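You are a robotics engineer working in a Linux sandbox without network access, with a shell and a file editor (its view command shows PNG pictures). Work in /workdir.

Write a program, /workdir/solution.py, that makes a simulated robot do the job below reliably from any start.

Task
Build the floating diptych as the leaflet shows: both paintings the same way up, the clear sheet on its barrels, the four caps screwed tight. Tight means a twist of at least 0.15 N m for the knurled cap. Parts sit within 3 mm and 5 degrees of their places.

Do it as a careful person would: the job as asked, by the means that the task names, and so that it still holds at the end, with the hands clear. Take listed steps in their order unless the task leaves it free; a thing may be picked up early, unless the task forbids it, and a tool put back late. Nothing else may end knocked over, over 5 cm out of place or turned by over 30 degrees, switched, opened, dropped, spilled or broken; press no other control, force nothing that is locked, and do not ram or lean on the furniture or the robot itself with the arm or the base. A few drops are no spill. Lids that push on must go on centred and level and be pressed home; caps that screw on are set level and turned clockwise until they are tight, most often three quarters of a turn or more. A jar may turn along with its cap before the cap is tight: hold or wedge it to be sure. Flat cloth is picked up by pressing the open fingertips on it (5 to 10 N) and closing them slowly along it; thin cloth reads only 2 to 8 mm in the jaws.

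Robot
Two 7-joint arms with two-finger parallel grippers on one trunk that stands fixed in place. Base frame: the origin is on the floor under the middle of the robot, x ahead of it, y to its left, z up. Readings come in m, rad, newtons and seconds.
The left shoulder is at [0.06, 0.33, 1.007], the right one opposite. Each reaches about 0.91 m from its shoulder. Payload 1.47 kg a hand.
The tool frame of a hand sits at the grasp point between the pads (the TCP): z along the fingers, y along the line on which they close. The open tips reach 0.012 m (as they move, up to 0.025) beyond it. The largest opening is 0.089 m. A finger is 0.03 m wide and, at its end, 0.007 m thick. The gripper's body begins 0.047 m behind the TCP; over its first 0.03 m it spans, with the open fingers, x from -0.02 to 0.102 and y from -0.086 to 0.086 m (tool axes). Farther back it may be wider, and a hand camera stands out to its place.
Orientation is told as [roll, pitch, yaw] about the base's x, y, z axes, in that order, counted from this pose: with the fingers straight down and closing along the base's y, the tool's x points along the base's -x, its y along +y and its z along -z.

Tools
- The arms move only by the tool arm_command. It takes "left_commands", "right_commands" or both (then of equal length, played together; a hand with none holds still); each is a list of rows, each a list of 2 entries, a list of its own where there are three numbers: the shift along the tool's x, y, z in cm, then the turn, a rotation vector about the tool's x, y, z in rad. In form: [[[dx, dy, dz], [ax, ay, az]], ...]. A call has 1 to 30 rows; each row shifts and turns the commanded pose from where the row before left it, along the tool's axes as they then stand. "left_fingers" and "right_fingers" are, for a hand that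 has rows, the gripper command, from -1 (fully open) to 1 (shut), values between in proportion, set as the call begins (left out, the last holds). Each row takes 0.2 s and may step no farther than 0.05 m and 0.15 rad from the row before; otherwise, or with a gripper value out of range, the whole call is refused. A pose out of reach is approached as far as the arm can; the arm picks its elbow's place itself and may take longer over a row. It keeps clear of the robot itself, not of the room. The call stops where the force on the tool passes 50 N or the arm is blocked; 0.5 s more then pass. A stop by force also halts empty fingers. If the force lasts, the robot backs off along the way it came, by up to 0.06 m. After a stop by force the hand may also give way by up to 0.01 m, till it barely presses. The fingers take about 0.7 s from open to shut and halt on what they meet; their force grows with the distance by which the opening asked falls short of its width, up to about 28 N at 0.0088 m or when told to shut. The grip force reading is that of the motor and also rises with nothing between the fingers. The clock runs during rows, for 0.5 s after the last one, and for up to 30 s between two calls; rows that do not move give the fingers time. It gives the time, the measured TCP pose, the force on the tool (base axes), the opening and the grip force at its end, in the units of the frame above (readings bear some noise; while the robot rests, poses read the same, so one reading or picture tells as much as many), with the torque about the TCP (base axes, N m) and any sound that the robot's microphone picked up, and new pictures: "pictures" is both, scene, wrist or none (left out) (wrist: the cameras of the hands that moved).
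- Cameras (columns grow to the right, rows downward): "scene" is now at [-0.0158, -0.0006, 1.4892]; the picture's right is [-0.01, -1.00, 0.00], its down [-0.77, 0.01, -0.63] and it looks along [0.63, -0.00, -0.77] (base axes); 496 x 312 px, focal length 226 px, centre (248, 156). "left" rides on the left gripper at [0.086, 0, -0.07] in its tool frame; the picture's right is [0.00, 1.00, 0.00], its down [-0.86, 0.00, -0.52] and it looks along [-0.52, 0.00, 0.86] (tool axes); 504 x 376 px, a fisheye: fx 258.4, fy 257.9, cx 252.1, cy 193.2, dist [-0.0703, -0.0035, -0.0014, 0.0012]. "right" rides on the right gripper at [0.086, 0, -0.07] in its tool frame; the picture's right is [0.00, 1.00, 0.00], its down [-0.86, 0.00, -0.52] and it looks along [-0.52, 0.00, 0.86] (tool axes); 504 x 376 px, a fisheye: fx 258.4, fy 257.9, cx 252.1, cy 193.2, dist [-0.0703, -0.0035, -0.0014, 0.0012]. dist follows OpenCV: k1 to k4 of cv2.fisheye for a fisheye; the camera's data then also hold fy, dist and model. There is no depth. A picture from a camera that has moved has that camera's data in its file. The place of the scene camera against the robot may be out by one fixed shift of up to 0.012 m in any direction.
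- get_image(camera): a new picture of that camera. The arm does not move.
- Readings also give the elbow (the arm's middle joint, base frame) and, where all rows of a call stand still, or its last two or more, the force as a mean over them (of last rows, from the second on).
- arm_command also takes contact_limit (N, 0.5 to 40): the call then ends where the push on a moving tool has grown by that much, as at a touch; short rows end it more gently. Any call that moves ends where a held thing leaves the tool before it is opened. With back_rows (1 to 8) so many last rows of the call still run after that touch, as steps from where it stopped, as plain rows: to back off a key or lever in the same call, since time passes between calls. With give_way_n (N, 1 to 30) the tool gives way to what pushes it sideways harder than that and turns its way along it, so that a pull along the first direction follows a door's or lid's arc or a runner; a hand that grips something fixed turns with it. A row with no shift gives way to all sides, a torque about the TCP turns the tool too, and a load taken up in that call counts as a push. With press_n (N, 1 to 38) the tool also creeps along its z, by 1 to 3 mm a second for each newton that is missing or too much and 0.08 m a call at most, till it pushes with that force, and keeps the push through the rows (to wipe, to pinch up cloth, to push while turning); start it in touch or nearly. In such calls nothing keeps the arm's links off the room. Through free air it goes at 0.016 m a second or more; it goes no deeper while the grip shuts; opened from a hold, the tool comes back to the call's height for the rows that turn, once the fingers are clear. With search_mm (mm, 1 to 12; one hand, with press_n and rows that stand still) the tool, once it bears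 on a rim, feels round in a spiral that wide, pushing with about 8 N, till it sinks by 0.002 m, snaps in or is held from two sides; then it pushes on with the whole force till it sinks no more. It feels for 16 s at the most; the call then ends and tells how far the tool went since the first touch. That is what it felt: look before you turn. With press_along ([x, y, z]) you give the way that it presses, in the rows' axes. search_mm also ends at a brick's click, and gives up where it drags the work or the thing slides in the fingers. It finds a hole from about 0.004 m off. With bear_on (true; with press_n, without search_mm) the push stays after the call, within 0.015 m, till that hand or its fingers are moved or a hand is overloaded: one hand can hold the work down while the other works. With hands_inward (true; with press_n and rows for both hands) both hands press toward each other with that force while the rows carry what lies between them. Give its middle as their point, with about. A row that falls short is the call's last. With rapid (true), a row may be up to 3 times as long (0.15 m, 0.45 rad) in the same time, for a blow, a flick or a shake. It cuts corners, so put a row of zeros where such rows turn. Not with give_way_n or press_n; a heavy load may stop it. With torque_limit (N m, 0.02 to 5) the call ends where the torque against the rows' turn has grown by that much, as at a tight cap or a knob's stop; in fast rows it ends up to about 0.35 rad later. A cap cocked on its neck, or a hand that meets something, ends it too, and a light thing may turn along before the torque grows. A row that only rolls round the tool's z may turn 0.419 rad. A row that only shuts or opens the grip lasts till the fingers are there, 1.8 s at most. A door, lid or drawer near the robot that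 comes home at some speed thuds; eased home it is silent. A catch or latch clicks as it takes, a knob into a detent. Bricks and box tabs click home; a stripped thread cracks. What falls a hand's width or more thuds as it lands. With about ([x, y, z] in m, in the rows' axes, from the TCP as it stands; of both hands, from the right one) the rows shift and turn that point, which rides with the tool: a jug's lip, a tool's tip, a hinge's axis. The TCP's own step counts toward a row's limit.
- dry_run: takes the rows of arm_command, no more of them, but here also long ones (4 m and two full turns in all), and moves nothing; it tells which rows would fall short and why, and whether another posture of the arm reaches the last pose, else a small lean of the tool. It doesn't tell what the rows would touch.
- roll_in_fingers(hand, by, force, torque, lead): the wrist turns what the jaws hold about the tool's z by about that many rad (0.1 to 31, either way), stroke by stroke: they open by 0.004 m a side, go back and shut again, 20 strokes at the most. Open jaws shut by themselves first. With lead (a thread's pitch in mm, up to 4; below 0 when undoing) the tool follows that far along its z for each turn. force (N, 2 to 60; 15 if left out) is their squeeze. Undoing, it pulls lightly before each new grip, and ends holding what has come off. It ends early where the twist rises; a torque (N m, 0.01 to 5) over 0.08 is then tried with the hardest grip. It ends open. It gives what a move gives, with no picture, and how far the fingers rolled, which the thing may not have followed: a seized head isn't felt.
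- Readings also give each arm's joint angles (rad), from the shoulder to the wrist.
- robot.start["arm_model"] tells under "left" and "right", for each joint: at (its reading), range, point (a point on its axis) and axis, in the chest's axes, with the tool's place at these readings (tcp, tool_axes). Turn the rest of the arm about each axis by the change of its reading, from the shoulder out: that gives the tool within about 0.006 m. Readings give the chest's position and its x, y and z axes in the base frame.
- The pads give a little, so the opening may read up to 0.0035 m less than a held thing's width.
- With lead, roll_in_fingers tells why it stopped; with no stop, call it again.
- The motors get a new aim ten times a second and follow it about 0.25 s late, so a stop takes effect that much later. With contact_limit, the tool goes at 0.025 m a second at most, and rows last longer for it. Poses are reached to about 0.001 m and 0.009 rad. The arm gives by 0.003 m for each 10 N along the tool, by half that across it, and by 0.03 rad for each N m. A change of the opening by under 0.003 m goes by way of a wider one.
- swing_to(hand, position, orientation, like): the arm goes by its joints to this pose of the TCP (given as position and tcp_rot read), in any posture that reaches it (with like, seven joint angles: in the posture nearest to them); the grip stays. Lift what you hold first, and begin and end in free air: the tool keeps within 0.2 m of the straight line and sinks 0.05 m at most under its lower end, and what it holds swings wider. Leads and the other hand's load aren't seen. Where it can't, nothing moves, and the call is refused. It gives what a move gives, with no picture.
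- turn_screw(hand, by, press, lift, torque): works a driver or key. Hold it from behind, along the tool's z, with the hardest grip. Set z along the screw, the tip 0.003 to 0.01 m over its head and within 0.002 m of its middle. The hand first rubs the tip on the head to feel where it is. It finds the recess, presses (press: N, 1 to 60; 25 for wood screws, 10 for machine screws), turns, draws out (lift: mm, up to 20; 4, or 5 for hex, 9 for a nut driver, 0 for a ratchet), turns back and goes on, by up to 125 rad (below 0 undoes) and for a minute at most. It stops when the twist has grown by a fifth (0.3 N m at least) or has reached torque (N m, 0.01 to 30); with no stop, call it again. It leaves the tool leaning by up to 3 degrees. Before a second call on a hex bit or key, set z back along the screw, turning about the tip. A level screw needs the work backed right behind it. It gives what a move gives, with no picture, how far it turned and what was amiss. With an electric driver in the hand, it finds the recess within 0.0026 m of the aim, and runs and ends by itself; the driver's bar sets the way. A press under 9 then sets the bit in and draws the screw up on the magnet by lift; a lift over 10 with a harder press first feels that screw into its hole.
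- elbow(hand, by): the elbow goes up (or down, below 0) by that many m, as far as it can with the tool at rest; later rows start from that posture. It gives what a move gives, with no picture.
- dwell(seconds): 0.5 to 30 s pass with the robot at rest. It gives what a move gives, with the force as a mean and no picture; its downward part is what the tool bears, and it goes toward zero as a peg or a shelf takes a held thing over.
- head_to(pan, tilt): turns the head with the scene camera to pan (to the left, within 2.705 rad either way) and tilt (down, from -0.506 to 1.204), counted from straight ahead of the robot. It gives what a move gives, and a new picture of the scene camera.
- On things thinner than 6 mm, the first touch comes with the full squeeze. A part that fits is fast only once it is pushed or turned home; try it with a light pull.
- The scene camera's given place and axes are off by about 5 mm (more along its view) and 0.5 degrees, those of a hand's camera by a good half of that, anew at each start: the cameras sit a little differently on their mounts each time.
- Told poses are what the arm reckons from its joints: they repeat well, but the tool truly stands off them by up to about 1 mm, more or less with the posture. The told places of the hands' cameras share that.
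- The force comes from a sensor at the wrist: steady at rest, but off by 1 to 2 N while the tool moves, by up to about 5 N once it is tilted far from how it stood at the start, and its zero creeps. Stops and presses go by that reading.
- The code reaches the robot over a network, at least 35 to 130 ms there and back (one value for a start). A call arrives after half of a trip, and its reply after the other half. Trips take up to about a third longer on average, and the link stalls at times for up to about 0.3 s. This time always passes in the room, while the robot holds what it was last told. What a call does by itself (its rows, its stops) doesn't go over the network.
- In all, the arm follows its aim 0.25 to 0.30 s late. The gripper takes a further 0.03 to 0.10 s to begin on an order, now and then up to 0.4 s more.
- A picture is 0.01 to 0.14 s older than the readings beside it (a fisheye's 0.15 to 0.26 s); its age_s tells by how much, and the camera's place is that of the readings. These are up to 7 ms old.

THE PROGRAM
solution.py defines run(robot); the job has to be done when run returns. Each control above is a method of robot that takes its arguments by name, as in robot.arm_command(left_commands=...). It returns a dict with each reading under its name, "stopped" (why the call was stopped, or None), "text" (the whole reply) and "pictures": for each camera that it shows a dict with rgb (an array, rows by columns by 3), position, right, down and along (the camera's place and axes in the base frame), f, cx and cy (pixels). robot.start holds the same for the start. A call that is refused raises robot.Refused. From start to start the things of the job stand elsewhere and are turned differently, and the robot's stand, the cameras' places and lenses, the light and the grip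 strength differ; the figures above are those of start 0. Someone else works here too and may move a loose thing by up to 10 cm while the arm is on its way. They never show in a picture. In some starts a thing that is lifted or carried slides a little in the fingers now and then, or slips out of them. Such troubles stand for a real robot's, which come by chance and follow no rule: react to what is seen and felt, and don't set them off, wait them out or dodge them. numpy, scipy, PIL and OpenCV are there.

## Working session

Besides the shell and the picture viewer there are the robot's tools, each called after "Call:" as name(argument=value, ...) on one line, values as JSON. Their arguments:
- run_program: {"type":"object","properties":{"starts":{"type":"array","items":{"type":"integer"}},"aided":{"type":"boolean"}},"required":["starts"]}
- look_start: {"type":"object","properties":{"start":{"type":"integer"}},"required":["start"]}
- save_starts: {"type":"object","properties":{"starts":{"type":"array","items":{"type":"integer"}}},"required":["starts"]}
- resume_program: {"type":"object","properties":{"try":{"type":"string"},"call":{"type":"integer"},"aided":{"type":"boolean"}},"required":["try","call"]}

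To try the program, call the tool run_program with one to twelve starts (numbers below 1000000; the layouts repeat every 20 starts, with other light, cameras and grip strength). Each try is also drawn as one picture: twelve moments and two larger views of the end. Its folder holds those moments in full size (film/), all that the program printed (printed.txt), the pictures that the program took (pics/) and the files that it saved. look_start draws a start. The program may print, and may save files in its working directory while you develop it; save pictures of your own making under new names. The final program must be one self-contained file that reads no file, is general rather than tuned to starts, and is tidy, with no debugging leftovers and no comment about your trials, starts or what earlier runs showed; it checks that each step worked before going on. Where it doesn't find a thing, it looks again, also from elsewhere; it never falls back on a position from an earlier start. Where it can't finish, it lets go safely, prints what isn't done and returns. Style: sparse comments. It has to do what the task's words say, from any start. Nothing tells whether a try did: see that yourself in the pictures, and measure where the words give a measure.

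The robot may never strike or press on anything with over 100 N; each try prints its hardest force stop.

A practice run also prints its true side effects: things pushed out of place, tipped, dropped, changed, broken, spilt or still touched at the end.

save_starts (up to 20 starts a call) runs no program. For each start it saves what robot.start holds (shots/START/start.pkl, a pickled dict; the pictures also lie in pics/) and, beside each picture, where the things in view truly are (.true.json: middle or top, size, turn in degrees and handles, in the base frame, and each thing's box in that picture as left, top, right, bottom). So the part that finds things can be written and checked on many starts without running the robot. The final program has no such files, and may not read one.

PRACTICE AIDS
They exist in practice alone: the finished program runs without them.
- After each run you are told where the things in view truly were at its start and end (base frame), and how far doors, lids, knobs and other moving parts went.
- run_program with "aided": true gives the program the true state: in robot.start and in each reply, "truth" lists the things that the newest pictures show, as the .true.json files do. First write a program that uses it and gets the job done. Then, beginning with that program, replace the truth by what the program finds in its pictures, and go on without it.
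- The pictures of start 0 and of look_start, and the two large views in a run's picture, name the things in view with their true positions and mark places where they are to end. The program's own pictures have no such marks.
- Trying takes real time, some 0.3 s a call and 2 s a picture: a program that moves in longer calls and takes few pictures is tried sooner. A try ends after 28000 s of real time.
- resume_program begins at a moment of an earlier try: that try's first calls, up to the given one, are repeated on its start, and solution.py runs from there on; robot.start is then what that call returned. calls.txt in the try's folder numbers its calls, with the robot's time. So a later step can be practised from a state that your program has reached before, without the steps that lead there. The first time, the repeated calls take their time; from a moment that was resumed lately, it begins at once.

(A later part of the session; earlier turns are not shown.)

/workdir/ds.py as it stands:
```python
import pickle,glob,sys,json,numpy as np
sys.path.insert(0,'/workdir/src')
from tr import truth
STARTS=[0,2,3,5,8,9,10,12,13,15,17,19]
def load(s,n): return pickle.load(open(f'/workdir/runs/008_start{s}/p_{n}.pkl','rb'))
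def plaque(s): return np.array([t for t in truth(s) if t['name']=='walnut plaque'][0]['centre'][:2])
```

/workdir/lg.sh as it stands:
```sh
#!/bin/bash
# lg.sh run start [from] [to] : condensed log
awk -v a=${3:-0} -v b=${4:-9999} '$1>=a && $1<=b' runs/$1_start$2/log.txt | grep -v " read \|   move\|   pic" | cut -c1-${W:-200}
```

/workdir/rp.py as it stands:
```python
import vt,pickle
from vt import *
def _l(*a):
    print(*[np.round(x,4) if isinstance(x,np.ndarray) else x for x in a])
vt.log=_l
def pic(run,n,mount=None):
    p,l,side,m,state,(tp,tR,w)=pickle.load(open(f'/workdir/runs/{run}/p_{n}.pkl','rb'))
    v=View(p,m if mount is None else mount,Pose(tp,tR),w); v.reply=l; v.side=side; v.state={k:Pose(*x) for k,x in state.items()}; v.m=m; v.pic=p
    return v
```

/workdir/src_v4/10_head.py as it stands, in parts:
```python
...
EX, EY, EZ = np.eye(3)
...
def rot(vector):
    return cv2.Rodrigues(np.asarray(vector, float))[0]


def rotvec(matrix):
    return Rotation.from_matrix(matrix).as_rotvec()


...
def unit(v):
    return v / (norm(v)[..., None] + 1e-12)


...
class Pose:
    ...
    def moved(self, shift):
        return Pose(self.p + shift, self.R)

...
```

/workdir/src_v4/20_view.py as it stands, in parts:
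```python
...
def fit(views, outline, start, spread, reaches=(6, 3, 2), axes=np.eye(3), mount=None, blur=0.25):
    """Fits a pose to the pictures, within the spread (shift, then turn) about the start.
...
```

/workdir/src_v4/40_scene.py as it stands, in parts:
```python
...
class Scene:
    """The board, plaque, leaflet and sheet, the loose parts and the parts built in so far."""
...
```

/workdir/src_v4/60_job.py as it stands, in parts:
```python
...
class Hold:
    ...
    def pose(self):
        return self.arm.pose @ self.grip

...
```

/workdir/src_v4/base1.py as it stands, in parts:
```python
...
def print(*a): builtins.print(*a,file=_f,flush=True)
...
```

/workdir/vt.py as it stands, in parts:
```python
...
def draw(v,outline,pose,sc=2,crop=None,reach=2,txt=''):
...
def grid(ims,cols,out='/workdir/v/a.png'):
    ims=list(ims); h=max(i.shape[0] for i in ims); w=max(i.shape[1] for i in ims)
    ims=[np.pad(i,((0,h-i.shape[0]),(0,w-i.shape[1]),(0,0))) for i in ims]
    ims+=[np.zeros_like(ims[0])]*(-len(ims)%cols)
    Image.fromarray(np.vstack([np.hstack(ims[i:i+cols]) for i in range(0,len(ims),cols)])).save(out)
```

```bash
cd /workdir; W=190 ./lg.sh 014 52 | grep -v "examine\|  is \|plaque \[" | head -150
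```

```text
3 overview 0.8638 (0.6326) (0.7524) ((0.47 [0.5775 0.4164 0.7960]) (0.24 [0.4335 0.0284 0.7960]) (0.23 [0.6975 0.1484 0.7960]))
3 == calibrating the left camera
22 calibrate left [0.5849 0.1201 0.7695] [0.5849 0.1200 0.7668] [0.4549 -0.0960 1.1116] 0.96 [-3.0 -2.8 -4.7 6.4 -1.7 2.2]
22 == finding the sheet
25 sheet [0.5748 0.4198 0.7959] 0.002 0.93 118
25 == calibrating the right camera
40 calibrate right [0.5856 0.1211 0.7701] [0.5856 0.1210 0.7685] [1.3 -1.4 -1.4] 0.99 [1.3 2.2 -4.8 0.3 -5.2 9.0]
40 == setting the summer painting
50 board [0.5569 0.1205 0.7505] -0.001 0.76 leaflet [0.7640 0.0512 0.7415] -0.072 0.57 [-0.0046 0.0032 0.0000]
50 survey ((summer [0.4370 -0.0593 0.7580] 0.42) (evening [0.3940 0.0529 0.7580] 0.44) (barrel [0.6259 -0.3171 0.7615] 0.46) (barrel [0.6362 -0.1970 0.7615] 0.43) (barrel [0.4154 -0.3633 0.7
50 plan summer [0.4370 -0.0593 0.7580] right 0.93 True lean/twist ([-0.0354 0.1458 0.0000] -0.3573)
56 grip rest [0.1215 0.4688 0.0027] 0.82 67
58 MISHAP setting the summer painting stopped in row 1 (right hand): the held thing left the tool; the commanded pose is now the measured one
60 == setting the summer painting
62 tumbled [0.4401 -0.0586 0.7569] 0.01 1 102
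62 plan summer [0.4401 -0.0586 0.7569] right 0.9 True lean/twist ([-0.0237 0.1390 0.0000] -0.3816)
68 grip rest [1.0599 0.4570 0.0028] 0.9 75
72 grip air [-0.1310 0.2769 0.4083] 0.91 75 | [-0.2549 0.2755 0.5471] [0.0014 -0.0017 0.0022] 0.93 76
74 probe [0.0000 0.0000] [0.1173 0.6674 -0.5439]
77 seated? painting [-1.0009 0.6046 -0.1998] [0.0740 0.0251 0.0864] 1 123
77 == setting the evening painting
77 plan evening [0.3940 0.0529 0.7580] right 0.26 True lean/twist ([0.0000 0.0000 -0.0000] -2.161)
84 grip rest [0.8979 0.1473 -0.0006] 0.94 80
87 grip air [-0.0314 -0.0636 -0.2387] 0.95 80 | [0.2205 -0.0522 -0.5572] [0.0004 -0.0043 -0.0005] 0.96 81
89 probe [0.0000 0.0000] [0.1 0.1 3.5]
90 probe [-0.5000 -0.7500] [0.3502 0.0802 0.4948]
93 seated? painting [0.3758 -0.0046 -0.3073] [0.4556 -0.2904 0.1189] 1 123
93 == setting a barrel
93 plan barrel [0.4154 -0.3633 0.7525] right 0.51 True lean/twist ([0.0006 -0.4500 0.0000] 0.1381)
99 grip rest [0.3648 0.2624 0.0000] 0.67 20
100 SOUND heard: thud
100 MISHAP setting a barrel the barrel slipped out
102 == setting a barrel
104 plan barrel [0.6362 -0.1970 0.7615] right 0.54 True lean/twist ([-0.0001 -0.4500 0.0000] -0.2793)
110 grip rest [0.8313 0.2652 0.0002] 1 30
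113 grip air [-0.1298 0.1391 0.0192] 0.8 24 | [0.5930 0.1385 -0.1552] [-0.0004 -0.0572 -0.0001] 0.8 24
117 grip air [-0.2028 0.1044 0.0104] 0.83 25 | [0.4480 0.1023 -0.2452] [-0.0002 -0.0492 -0.0000] 0.83 25
117 stud [0.1816 -0.5457 0.0000] 0.82 14
119 probe [0.0000 0.0000] [1.0 0.0 32.2]
120 probe [-0.2500 0.0000] [-0.4744 -0.1593 0.5900]
123 seated? barrel [-1.2136 -0.9543 0.0000] [0.0000 0.0000 0.0000] 1 24
123 == setting a barrel
123 plan barrel [0.6259 -0.3171 0.7615] right 0.02 True lean/twist ([-0.0000 -0.0000 0.0000] 0.5008)
129 grip rest [0.4658 0.3615 0.0001] 1 29
132 grip air [-0.1121 0.1497 0.0192] 1 29 | [0.6187 0.1499 -0.4816] [-0.0004 -0.0215 -0.0000] 1 29
132 stud [0.8925 0.0779 -0.0000] 0.92 33
134 probe [0.0000 0.0000] [0.4315 0.1043 0.2951]
137 seated? barrel [0.7537 -0.4588 0.0000] [-0.0000 0.0000 0.0000] 0.96 23
137 == setting a barrel
137 plan barrel [0.5949 -0.1985 0.7600] right 0.03 False lean/twist ([-0.0055 0.2999 0.0000] -0.1934)
139 plan barrel [0.6739 -0.3038 0.7600] right 0.01 False lean/twist ([-0.0077 0.2999 0.0000] -0.01501)
141 plan barrel [0.5367 -0.3293 0.7562] right 0.68 False lean/twist ([0.0491 0.1417 -0.0000] -0.3062)
143 plan barrel [0.5368 -0.3317 0.7510] right 0.45 False lean/twist ([0.2997 -0.0140 0.0000] -1.438)
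149 aside barrel [0.5867 -0.0545 0.7629] True ([0.9594 0.5382 -0.0000] 1.981)
150 MISHAP setting a barrel stopped in row 30 (right hand): the held thing left the tool; the commanded pose is now the measured one
152 == setting a barrel
154 plan barrel [0.5607 -0.1664 0.7600] right 0.21 False lean/twist ([-0.2539 0.1599 0.0000] 0.6024)
160 aside barrel [0.5867 -0.0545 0.7629] True ([0.9594 0.5382 -0.0000] 1.981)
165 plan barrel [0.5860 -0.0551 0.7615] right 0.07 True lean/twist ([0.0388 -0.1449 0.0000] -0.2343)
171 grip rest [-0.1157 0.4159 0.0001] 1 29
174 grip air [0.1353 0.1613 0.0427] 0.86 25 | [0.9635 0.1569 -0.7261] [-0.0002 -0.0227 -0.0000] 0.86 25
174 stud [-0.4918 -1.1908 0.0000] 0.97 31
176 probe [0.0000 0.0000] [0.6290 0.3397 0.5912]
179 seated? barrel [0.0445 -0.8306 0.0000] [-0.0000 0.0000 0.0000] 1 24
179 == setting a barrel
179 plan barrel [0.6447 -0.1707 0.7600] right 0.77 False lean/twist ([0.0000 -0.0000 0.0000] -0.2217)
191 survey ((barrelL [0.5961 -0.1966 0.7600] 0.28) (cap [0.6735 -0.3072 0.7575] 0.2) (cap [0.5143 -0.1465 0.7575] 0.19) (cap [0.3666 -0.1275 0.7485] 0.14)) 5
191 plan barrel [0.5961 -0.1966 0.7600] right 0.04 False lean/twist ([-0.0189 0.2994 0.0000] -0.157)
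210 survey ((barrelL [0.5949 -0.1986 0.7600] 0.25) (cap [0.5150 -0.1464 0.7575] 0.18) (cap [0.6740 -0.3088 0.7575] 0.14) (cap [0.3653 -0.1269 0.7485] 0.07)) 10
210 plan barrel [0.5949 -0.1986 0.7600] right 0.04 False lean/twist ([0.0032 0.3000 -0.0000] -0.2186)
213 plan barrel [0.3507 -0.3329 0.7510] right 0.05 False lean/twist ([0.0087 0.2999 -0.0000] -0.01479)
215 plan barrel [0.6378 0.3102 0.7615] left 6.4 True lean/twist ([0.0000 0.0000 -0.0000] -1.277)
219 plan barrel [0.5920 0.0890 0.7890] right 0.74 False lean/twist ([-0.0330 -0.2982 0.0000] 2.269)
223 plan barrel [0.5428 0.0518 0.7815] right 0.74 True lean/twist ([0.2898 -0.0776 0.0000] 0.719)
235 survey ((barrelL [0.5908 -0.1988 0.7600] 0.24) (cap [0.6728 -0.3090 0.7575] 0.21) (cap [0.5146 -0.1476 0.7575] 0.19) (cap [0.3668 -0.1270 0.7485] 0.11)) 9
235 plan barrel [0.5908 -0.1988 0.7600] right 0.06 False lean/twist ([-0.2593 0.1509 0.0000] 0.702)
237 MISHAP setting a barrel the barrel can't be made out
237 == setting a barrel
237 plan barrel [0.3539 -0.1619 0.7510] right 0.3 False lean/twist ([0.2936 0.0617 -0.0000] -1.633)
239 plan barrel [0.3615 -0.1285 0.7510] left 0.86 False lean/twist ([0.2082 -0.2160 0.0000] -1.24)
254 survey ((barrelL [0.6750 -0.3078 0.7600] 0.24) (cap [0.5144 -0.1474 0.7575] 0.17) (cap [0.3657 -0.1281 0.7485] 0.05)) 7
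254 plan barrel [0.6750 -0.3078 0.7600] right 0.04 False lean/twist ([0.0113 0.2998 -0.0000] -0.06496)
256 plan barrel [0.5404 0.0169 0.7780] right 4.69 False lean/twist ([0.0043 0.3000 -0.0000] -0.5639)
258 plan barrel [0.3489 -0.1682 0.7510] right 0.54 False lean/twist ([0.0292 0.2986 -0.0000] -0.4888)
275 survey ((barrelL [0.5923 -0.1962 0.7600] 0.27) (cap [0.6735 -0.3085 0.7575] 0.19) (cap [0.5138 -0.1469 0.7575] 0.19) (cap [0.3669 -0.1275 0.7485] 0.15)) 8
275 plan barrel [0.5923 -0.1962 0.7600] right 0.01 False lean/twist ([-0.1906 0.2317 0.0000] 0.3848)
278 plan barrel [0.6527 0.1731 0.7780] left 1.83 False lean/twist ([-0.0231 0.2991 0.0000] 0.2958)
281 plan barrel [0.6284 0.3036 0.7615] left 6.2 True lean/twist ([0.0000 -0.0000 0.0000] 1.614)
283 MISHAP setting a barrel the barrel can't be made out
283 == setting a barrel
283 plan barrel [0.6360 0.3174 0.7615] left 6.72 True lean/twist ([0.0000 0.0000 -0.0000] -1.029)
297 survey ((barrelL [0.5957 -0.1996 0.7600] 0.21) (cap [0.3655 -0.1285 0.7485] 0.04)) 8
297 plan barrel [0.5957 -0.1996 0.7600] right 0.01 False lean/twist ([0.0050 0.3000 -0.0000] -0.2221)
299 plan barrel [0.5146 -0.1461 0.7600] right 0.05 False lean/twist ([0.0020 0.3000 -0.0000] -0.335)
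301 plan barrel [0.4069 -0.1154 0.7615] right 0.01 True lean/twist ([0.0000 -0.0000 0.0000] -0.03046)
304 plan barrel [0.3498 -0.3719 0.7510] right 0.03 False lean/twist ([0.0143 0.2997 -0.0000] 0.07467)
307 plan barrel [0.5944 0.0889 0.7890] right 0.73 False lean/twist ([-0.0407 -0.2972 0.0000] 2.244)
309 plan barrel [0.5448 0.0514 0.7814] right 0.74 True lean/twist ([0.2898 -0.0776 0.0000] 0.7214)
324 survey ((barrelL [0.3801 0.0420 0.7510] 0.04) (cap [0.5940 -0.2001 0.7575] 0.19) (cap [0.5140 -0.1467 0.7575] 0.19) (cap [0.6740 -0.3085 0.7575] 0.18) (cap [0.3665 -0.1268 0.7485] 0.14))
343 survey ((barrelL [0.6746 -0.3062 0.7600] 0.24) (cap [0.5955 -0.1995 0.7575] 0.18) (cap [0.5151 -0.1464 0.7575] 0.18) (cap [0.3654 -0.1263 0.7485] 0.07)) 9
343 plan barrel [0.6746 -0.3062 0.7600] right 0.01 False lean/twist ([0.0083 0.2999 -0.0000] -0.05839)
346 MISHAP setting a barrel the barrel can't be made out
346 == setting a barrel
346 plan barrel [0.5409 0.0181 0.7780] right 4.79 False lean/twist ([-0.0417 0.2971 0.0000] -0.4283)
348 plan barrel [0.6467 0.3130 0.7615] left 6.31 True lean/twist ([0.0000 0.0000 -0.0000] -1.016)
363 survey ((barrelL [0.5634 0.0618 0.7890] 0.01) (cap [0.6739 -0.3089 0.7575] 0.18) (cap [0.5943 -0.2004 0.7575] 0.18) (cap [0.5142 -0.1472 0.7575] 0.18) (cap [0.3662 -0.1276 0.7485] 0.17))
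363 plan barrel [0.5634 0.0618 0.7890] right 0.75 False lean/twist ([0.0008 -0.3000 0.0000] 2.393)
366 plan barrel [0.5531 0.2038 0.7780] left 9.87 False lean/twist ([-0.4303 0.1316 0.0000] -1.831)
370 plan barrel [0.3387 -0.1614 0.7510] right 0.51 False lean/twist ([0.2318 0.1905 -0.0000] -1.186)
387 survey ((barrelL [0.5960 -0.2010 0.7600] 0.25) (cap [0.5144 -0.1482 0.7575] 0.18) (cap [0.3656 -0.1291 0.7485] 0.07)) 10
387 plan barrel [0.5960 -0.2010 0.7600] right 0.02 False lean/twist ([0.0727 0.2911 -0.0000] -0.419)
389 plan barrel [0.6741 -0.3059 0.7600] right 0.05 False lean/twist ([0.0055 0.3000 -0.0000] -0.05051)
393 plan barrel [0.3495 -0.3198 0.7510] right 0.03 False lean/twist ([-0.0407 0.2972 0.0000] 0.07813)
395 MISHAP setting a barrel the barrel can't be made out
395 == setting a barrel
395 plan barrel [0.5374 0.0157 0.7780] right 4.81 False lean/twist ([0.0161 0.2996 -0.0000] -0.5998)
397 plan barrel [0.5964 0.0869 0.7890] right 0.73 False lean/twist ([-0.0501 -0.2958 0.0000] 2.214)
400 plan barrel [0.5463 0.0517 0.7795] right 1.12 True lean/twist ([0.2898 -0.0776 0.0000] 0.7225)
419 survey ((barrelL [0.3819 -0.0977 0.7510] 0.03) (cap [0.5935 -0.1995 0.7575] 0.19) (cap [0.6729 -0.3092 0.7575] 0.18) (cap [0.5129 -0.1463 0.7575] 0.18) (cap [0.3677 -0.1275 0.7485] 0.13)
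430 survey ((barrelL [0.5947 -0.1982 0.7600] 0.22) (cap [0.5149 -0.1476 0.7575] 0.19) (cap [0.3651 -0.1282 0.7485] 0.07)) 7
430 plan barrel [0.5947 -0.1982 0.7600] right 0 False lean/twist ([0.0027 0.3000 -0.0000] -0.2176)
432 plan barrel [0.6743 -0.3061 0.7600] right 0.04 False lean/twist ([-0.0091 0.2999 0.0000] -0.007462)
434 plan barrel [0.3489 -0.1882 0.7510] right 0.02 False lean/twist ([0.0153 0.2996 -0.0000] -0.4044)
446 survey ((barrelL [0.3811 -0.1058 0.7510] 0.01) (cap [0.5945 -0.1996 0.7575] 0.19) (cap [0.6742 -0.3088 0.7575] 0.18) (cap [0.5146 -0.1475 0.7575] 0.18) (cap [0.3672 -0.1270 0.7485] 0.12)
463 survey ((barrelL [0.5143 -0.1452 0.7600] 0.23) (cap [0.5950 -0.2006 0.7575] 0.19) (cap [0.3656 -0.1282 0.7485] 0.05)) 10
463 plan barrel [0.5143 -0.1452 0.7600] right 0.01 False lean/twist ([0.0034 0.3000 -0.0000] -0.3405)
467 plan barrel [0.4071 -0.1150 0.7615] right 0.01 True lean/twist ([0.0000 -0.0000 0.0000] -0.2928)
470 MISHAP setting a barrel the barrel can't be made out
470 == setting a barrel
470 plan barrel [0.3512 -0.1828 0.7510] right 0.02 False lean/twist ([0.0106 0.2998 -0.0000] -0.4023)
488 survey ((barrelL [0.5908 -0.1984 0.7600] 0.31) (cap [0.5146 -0.1478 0.7575] 0.19) (cap [0.6737 -0.3093 0.7575] 0.18) (cap [0.3665 -0.1275 0.7485] 0.16)) 10
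488 plan barrel [0.5908 -0.1984 0.7600] right 0.03 False lean/twist ([-0.2506 0.1649 0.0000] 0.6525)
506 survey ((barrelL [0.5944 -0.1985 0.7600] 0.24) (cap [0.5137 -0.1473 0.7575] 0.17) (cap [0.6745 -0.3086 0.7575] 0.15) (cap [0.3656 -0.1282 0.7485] 0.08)) 8
506 plan barrel [0.5944 -0.1985 0.7600] right 0 False lean/twist ([-0.0036 0.3000 0.0000] -0.1992)
509 plan barrel [0.5378 0.0171 0.7780] right 4.79 False lean/twist ([0.0035 0.3000 -0.0000] -0.5638)
512 plan barrel [0.5968 0.0902 0.7890] right 0.71 False lean/twist ([-0.0474 -0.2962 0.0000] 2.22)
515 plan barrel [0.3510 -0.1633 0.7510] right 4.88 False lean/twist ([0.0048 0.3000 -0.0000] -0.4314)
539 survey ((barrelL [0.5111 -0.1430 0.7600] 0.29) (cap [0.6742 -0.3089 0.7575] 0.18) (cap [0.3673 -0.1272 0.7485] 0.11)) 5
539 plan barrel [0.5111 -0.1430 0.7600] right 0.04 False lean/twist ([-0.2013 0.2225 0.0000] 0.2927)
542 plan barrel [0.5915 -0.1978 0.7600] right 0.03 False lean/twist ([-0.1947 0.2282 0.0000] 0.4024)
544 MISHAP setting a barrel the barrel can't be made out
544 == setting a barrel
544 plan barrel [0.6527 0.1703 0.7780] left 1.58 False lean/twist ([-0.0193 0.1488 0.0000] 0.3659)
559 survey ((barrelL [0.5953 -0.1989 0.7600] 0.24) (cap [0.3656 -0.1285 0.7485] 0.02)) 6
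559 plan barrel [0.5953 -0.1989 0.7600] right 0.01 False lean/twist ([-0.0046 0.3000 0.0000] -0.1953)
561 plan barrel [0.5142 -0.1463 0.7600] right 0.03 False lean/twist ([-0.0008 0.3000 0.0000] -0.3266)
563 plan barrel [0.6740 -0.3061 0.7600] right 0.05 False lean/twist ([-0.0115 0.2998 0.0000] -0.0006377)
566 plan barrel [0.4063 -0.1159 0.7615] right 0.02 True lean/twist ([-0.0000 0.0000 0.0000] -0.292)
568 plan barrel [0.5405 0.0174 0.7780] right 4.62 False lean/twist ([0.0109 0.2998 -0.0000] -0.5841)
581 survey ((barrelL [0.5916 -0.1996 0.7600] 0.25) (cap [0.6746 -0.3088 0.7575] 0.18) (cap [0.3668 -0.1275 0.7485] 0.09)) 7
```

```bash
cd /workdir; awk '$1>=95 && $1<=102' runs/014_start52/log.txt | cut -c1-260; ls runs/014_start52 | grep -v "^p_"; grep -i -n "barrel" runs/014_start52/printed.txt | head; for d in runs/01[014]_*; do echo $d $(grep -c "SLID" $d/log.txt) $(grep -c "MISHAP.*\(left the tool\|slipped\|no longer held\)" $d/log.txt); done
```

```text
95    pic 28 right
95 examine barrel ((b 1.04 0 1 40))
95   is barrel [0.4160 -0.3617 0.7525] -0 0
96    move ((r [0.4115 -0.3620 0.8033] (0.3 -0.3 -0.6) 5 (0.3 0.2 -0.3) 0.0338 q (-0.1 -0.1 -0.21)))  169.8 
97    move ((r [0.4112 -0.3616 0.7781] (-0 0.1 0.2) 5 (0.2 0 -0.3) 0.0338 q (-0.18 0.03 -0.03))) {'contact_limit': 5} 172.3 
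98    move ((r [0.4111 -0.3617 0.7782] (-0.1 -0.1 0.1) 2 (0 0 -0.3) 0.0182 q (-0.18 0.03 -0.03)))  174.3 
99    pic 29 right
99 grip rest [0.3648 0.2624 0.0000] 0.67 20
100 SOUND heard: thud
100    move ((r [0.4122 -0.3610 0.8579] (1.1 0.7 0.7) 8 (0.3 -0.1 -0.5) 0.011 q (0.21 -0.43 -0.48)))  176.5 stopped in row 2 (right hand): the held thing left the tool; the comma
100 MISHAP setting a barrel the barrel slipped out
101    move ((r [0.4122 -0.3610 0.8579] (0 0 0) 0 (0.3 0.3 -0.2) 0.0346 q (0.21 -0.43 -0.48)))  178.2 
102    move ((r [0.4122 -0.3610 0.8579] (0 0 0) 0 (-0.1 -0.1 -0.5) 0.0346 q (0.21 -0.43 -0.48)))  179.6 
102 == setting a barrel
calls.txt
film
film.png
log.txt
pics
printed.txt
solution.py
1:Not finished, stopped at setting a barrel: the barrel can't be made out.
runs/010_start42 3 1
runs/010_start44 7 0
runs/010_start46 0 1
runs/010_start47 2 0
runs/010_start56 1 0
runs/010_start58 10 0
runs/011_start42 0 1
runs/011_start44 0 0
runs/011_start46 0 0
runs/011_start52 0 0
runs/011_start58 0 0
runs/011_start59 0 0
runs/011_start60 0 0
runs/011_start63 0 0
runs/014_start41 0 0
runs/014_start42 1 0
runs/014_start52 0 3
runs/014_start59 0 0
runs/014_start60 0 0
runs/014_start63 0 0
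```

```bash
cd /workdir; W=200 ./lg.sh 014 42 40 190 | grep -v "plaque \[" | head -90
```

```text
45 calibrate right [0.5845 0.0208 0.7725] [0.5845 0.0209 0.7657] [-0.5914 -0.2111 -0.9554] 0.96 [2.8 -3.1 1.5 0.1 -9.2 10.5]
45 == setting the summer painting
60 board [0.5552 0.0205 0.7477] -0.001 0.88 leaflet [0.7751 0.0647 0.7387] 0.076 0.91 [-0.0132 0.0037 0.0000]
60 survey ((summer [0.4733 -0.2141 0.7552] 0.24) (barrel [0.4727 -0.0464 0.7587] 0.44) (barrel [0.5034 -0.3584 0.7587] 0.44) (barrel [0.3954 -0.3266 0.7587] 0.43) (barrel [0.4157 0.0003 0.7587] 0.43) 
60 plan summer [0.4733 -0.2141 0.7552] right 0.11 True lean/twist ([-0.0000 0.0000 0.0000] 1.214)
63 examine summer ((p 1.02 0 1 123) (p 1 0.01 1 123))
63   is painting [0.4739 -0.2118 0.7552] 1.49 0
67 grip rest [0.1679 0.4769 -0.0013] 0.98 82
70 grip air [1.2382 0.7698 0.3658] 0.23 19 | [0.6 -0.2 -5.2] [0.0007 -0.0017 0.0009] 1 89
70 SLID
72 grip air [0.0104 0.0408 -0.0231] 1 89 | [0.0204 0.0396 -0.0409] [-0.0001 0.0002 0.0001] 1 89
74 probe [0.0000 0.0000] [-0.6 -0.4 2.2]
75 probe [0.5000 0.2500] [0.8 0.6 2.8]
76 probe [0.5000 -0.7500] [0.7 -1.6 3.3]
77 probe [-0.5000 0.7500] [-0.8216 1.1463 -0.6982]
80 seated? painting [0.1683 1.0380 -0.9221] [0.0668 -0.1159 -0.0107] 1 123
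80 == setting the evening painting
95 survey ((evening [0.7510 -0.2734 0.7509] 0.33) (barrel [0.5040 -0.3582 0.7587] 0.44) (barrel [0.4738 -0.0457 0.7587] 0.42) (barrel [0.3956 -0.3262 0.7587] 0.38) (barrel [0.4170 0.0012 0.7587] 0.37)
95 plan evening [0.7510 -0.2734 0.7509] right 0.49 True lean/twist ([0.0000 0.0000 -0.0000] -1.16)
98 examine evening ((p 1 0.12 1 123) (p 0.66 0.21 0.66 81) (p 0.72 0.33 0.72 73) (p 1 0.12 1 123))
98   is painting [0.7502 -0.2733 0.7508] -1.07 0.12
102 grip rest [-6.6 0.4 0.0] 0.62 57
105 grip air [0.0335 -0.0511 0.2702] 0.5 46 | [0.4244 -0.0603 0.4551] [0.0001 -0.0125 -0.0029] 0.52 46
107 probe [0.0000 0.0000] [-0.2 0.3 3.7]
108 probe [0.5000 -0.5000] [1.3 -0.6 3.3]
109 probe [-0.2500 -0.7500] [-0.8 -0.8 2.1]
110 probe [0.7500 0.7500] [0.6 0.3 1.8]
113 seated? painting [-0.6 0.5 1.5] [-0.3 3.5 0.1] 0.64 87
116 seated? painting [0.6328 0.1413 0.0041] [-0.8 3.9 -0.7] 0.66 76
116 MISHAP setting the evening painting the evening is not on its seat
116 == setting the evening painting
119 tumbled [0.5782 -0.0163 0.7690] 0.06 1 102
143 survey ((evening [0.5821 -0.0023 0.7732] 0.11) (barrel [0.4725 -0.0465 0.7587] 0.44) (barrel [0.3956 -0.3261 0.7587] 0.43) (barrel [0.5035 -0.3584 0.7587] 0.42) (barrel [0.4157 0.0001 0.7587] 0.41
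159 survey ((evening [0.5806 -0.0172 0.7732] 0.21) (barrel [0.5039 -0.3579 0.7587] 0.42) (barrel [0.4733 -0.0456 0.7587] 0.42) (barrel [0.4164 0.0015 0.7587] 0.36) (barrel [0.3817 -0.3277 0.7497] 0.32
159 plan evening [0.5806 -0.0172 0.7732] right 1 True lean/twist ([0.0042 0.1499 -0.0000] -0.5379)
162 examine evening ((p 0.7 0 0.65 80) (p 1 0.05 1 123))
162   is painting [0.5790 -0.0163 0.7704] -0 0.05
162 MISHAP setting the evening painting no hand can get at the evening
162 == setting the evening painting
177 survey ((evening [0.5830 -0.0006 0.7732] 0.11) (barrel [0.4724 -0.0460 0.7587] 0.45) (barrel [0.4153 0.0007 0.7587] 0.43) (barrel [0.5037 -0.3580 0.7587] 0.43) (barrel [0.3957 -0.3261 0.7587] 0.42
```

```bash
cd /workdir; awk '$1>=97 && $1<=105' runs/014_start42/log.txt | cut -c1-200; grep -h "grip rest" runs/014_*/log.txt | awk '{print $(NF-1), $NF}' | sort | uniq -c | awk '{printf "%s:%s/%s ", $1,$2,$3}'; echo; sed -n 1,40p vt.py; nproc
```

```text
97    move ((r [0.7516 -0.2733 0.8404] (0.6 0.1 0.7) 6 (0.1 -0.3 0.2) 0.074 q (0.26 0.98 -0.35)))  146 
98    pic 27 right
98 examine evening ((p 1 0.12 1 123) (p 0.66 0.21 0.66 81) (p 0.72 0.33 0.72 73) (p 1 0.12 1 123))
98   is painting [0.7502 -0.2733 0.7508] -1.07 0.12
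98 read evening {'summer': -0.21, 'evening': 0.51}
98 read evening {'summer': -0.21, 'evening': 0.52}
99    move ((r [0.7527 -0.2737 0.8000] (-0.4 -0.2 -0.6) 2 (-0.2 0 -0.4) 0.074 q (0.39 1.07 -0.46)))  147.5 
100    move ((r [0.7530 -0.2735 0.7755] (-0.1 -0 0.9) 1 (-0.1 0.2 0.2) 0.074 q (0.39 1.11 -0.45))) {'contact_limit': 5} 149.9 
101    move ((r [0.7529 -0.2736 0.7755] (-0.1 -0.1 0) 0 (0 0.1 0.2) 0.0559 q (0.39 1.11 -0.45)))  151.7 
102    pic 28 right
102 grip rest [-6.6 0.4 0.0] 0.62 57
103    move ((r [0.7534 -0.2739 0.8549] (0.5 -0.3 -0.4) 0 (0.1 0.1 0.2) 0.0559 q (0.39 1.02 -0.46)))  153 
104    move ((r [0.5788 -0.0151 0.8511] (0.6 1.2 -0.6) 5 (0.2 0 -0.4) 0.0559 q (0.85 0.45 -0.29)))  156.4 
105    pic 29 right
105 grip air [0.0335 -0.0511 0.2702] 0.5 46 | [0.4244 -0.0603 0.4551] [0.0001 -0.0125 -0.0029] 0.52 46
105 plaque [-0.3407 0.9504 0.0004] 0.0026 0.98 98
1:0.54/14 1:0.62/57 1:0.67/20 1:0.68/17 1:0.74/17 1:0.82/67 2:0.88/21 1:0.9/75 3:0.93/28 1:0.93/79 4:0.94/80 1:0.94/81 2:0.96/22 7:0.96/23 1:0.96/82 2:0.97/29 1:0.97/83 1:0.98/82 2:1/23 4:1/29 10:1/30 1:1/85 
import glob,sys,os
sys.path.insert(0,'/workdir')
for f in sorted(glob.glob('/workdir/src/[1-4]*_*.py')): exec(compile(open(f).read(),f,'exec'))
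from ds import *
from PIL import Image
np.set_printoptions(precision=2,suppress=True,linewidth=170)
def tool_of(l,h): return Pose(np.array(l[h+'_position']),Rotation.from_euler('xyz',l[h+'_tcp_rot']).as_matrix()@tool_axes(PI))
def mk(p,l,h='right',mount=None):
    if 'dist' not in p: return View(p)
    return View(p,mount,tool_of(l,h),l[h+'_width'])
def draw(v,outline,pose,sc=2,crop=None,reach=2,txt=''):
    im=v.image.copy(); im[v.clear==0]=im[v.clear==0]*0.7+[50,0,0]
    im=cv2.resize(im.clip(0,255).astype(np.uint8),None,fx=sc,fy=sc,interpolation=cv2.INTER_CUBIC)
    if outline is not None:
        local,normal,found,w=find_edges(v,pose,outline,reach)
        uv=v.project(pose.at(local)); r=((found-uv)*normal).sum(1)
        for a,ri,wi in zip(uv,r,w):
            cv2.circle(im,tuple(((a+0.5)*sc-0.5).round().astype(int).tolist()),1,(0,255,0) if abs(ri)<0.9 and wi>0.15 else (255,0,0),-1)
    if crop:
        c=((v.project(pose.p)+0.5)*sc).round().astype(int); k=crop*sc
        im=np.pad(im,((k,k),(k,k),(0,0)))[max(0,c[1]):max(0,c[1])+2*k,max(0,c[0]):max(0,c[0])+2*k]
        im=np.pad(im,((0,2*k-im.shape[0]),(0,2*k-im.shape[1]),(0,0)))
    im=np.ascontiguousarray(im); cv2.putText(im,txt,(2,12),0,0.4,(255,255,0),1)
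    return im
def grid(ims,cols,out='/workdir/v/a.png'):
    ims=list(ims); h=max(i.shape[0] for i in ims); w=max(i.shape[1] for i in ims)
    ims=[np.pad(i,((0,h-i.shape[0]),(0,w-i.shape[1]),(0,0))) for i in ims]
    ims+=[np.zeros_like(ims[0])]*(-len(ims)%cols)
    Image.fromarray(np.vstack([np.hstack(ims[i:i+cols]) for i in range(0,len(ims),cols)])).save(out)
2
```

```bash
cd /workdir; cat > t34.py <<'E'
from rp import *
v0=pic('014_start42',27); v=pic('014_start42',28)
sc=Scene()
f=fit([v0],painting_outline,Pose(np.array([0.7502,-0.2733,0.7508]),rot(EZ*-1.07)),[0.004,0.004,0.002,0.1,0.1,0.05],(5,4,3,2,2))
print(f.pose.p,rotvec(f.pose.R@rot(EZ*1.07)),f.share,f.count)
across=v.tool.R[:,1]; along=unit(np.cross(across,EZ)); axes=np.stack([along,across,np.cross(along,across)],1)
ims=[draw(v0,painting_outline,f.pose,2,110)]
for spread in ([0.002,0.0004,1e-5,0.003,0.003,0.01],[0.002,0.0004,0.002,0.003,0.05,0.01],[0.002,0.0004,0.002,0.05,0.05,0.01]):
  for s in (0,-0.004,0.004):
    g=fit([v],painting_outline,f.pose.moved(along*s),spread,(4,3,2),axes)
    print(spread,s,(g.pose.p-f.pose.p)@axes*1000,rotvec(g.pose.R@f.pose.R.T)@axes,round(g.share,2),g.count)
ims.append(draw(v,painting_outline,f.pose,2,110))
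grid(ims,2)
E
python t34.py
```

```text
[ 0.75 -0.27  0.75] [-0.    0.12  0.  ] 1.0 123
[0.002, 0.0004, 1e-05, 0.003, 0.003, 0.01] 0 [0.57 0.59 0.  ] [ 0. -0. -0.] 0.73 49
[0.002, 0.0004, 1e-05, 0.003, 0.003, 0.01] -0.004 [-6.61  0.73  0.  ] [ 0. -0. -0.] 0.62 57
[0.002, 0.0004, 1e-05, 0.003, 0.003, 0.01] 0.004 [0.58 0.59 0.  ] [ 0. -0. -0.] 0.73 49
[0.002, 0.0004, 0.002, 0.003, 0.05, 0.01] 0 [0.41 0.81 1.05] [ 0.   -0.01 -0.  ] 0.99 66
[0.002, 0.0004, 0.002, 0.003, 0.05, 0.01] -0.004 [-6.57  0.81  0.57] [ 0.   -0.01 -0.  ] 0.62 56
[0.002, 0.0004, 0.002, 0.003, 0.05, 0.01] 0.004 [3.95 0.77 1.19] [ 0.   -0.01 -0.  ] 0.77 48
[0.002, 0.0004, 0.002, 0.05, 0.05, 0.01] 0 [0.44 0.81 1.06] [ 0.02 -0.01 -0.  ] 1.0 67
[0.002, 0.0004, 0.002, 0.05, 0.05, 0.01] -0.004 [-4.53  0.82  0.73] [ 0.02 -0.01 -0.  ] 0.63 52
[0.002, 0.0004, 0.002, 0.05, 0.05, 0.01] 0.004 [3.95 0.78 1.26] [ 0.01 -0.01 -0.  ] 0.79 49
```

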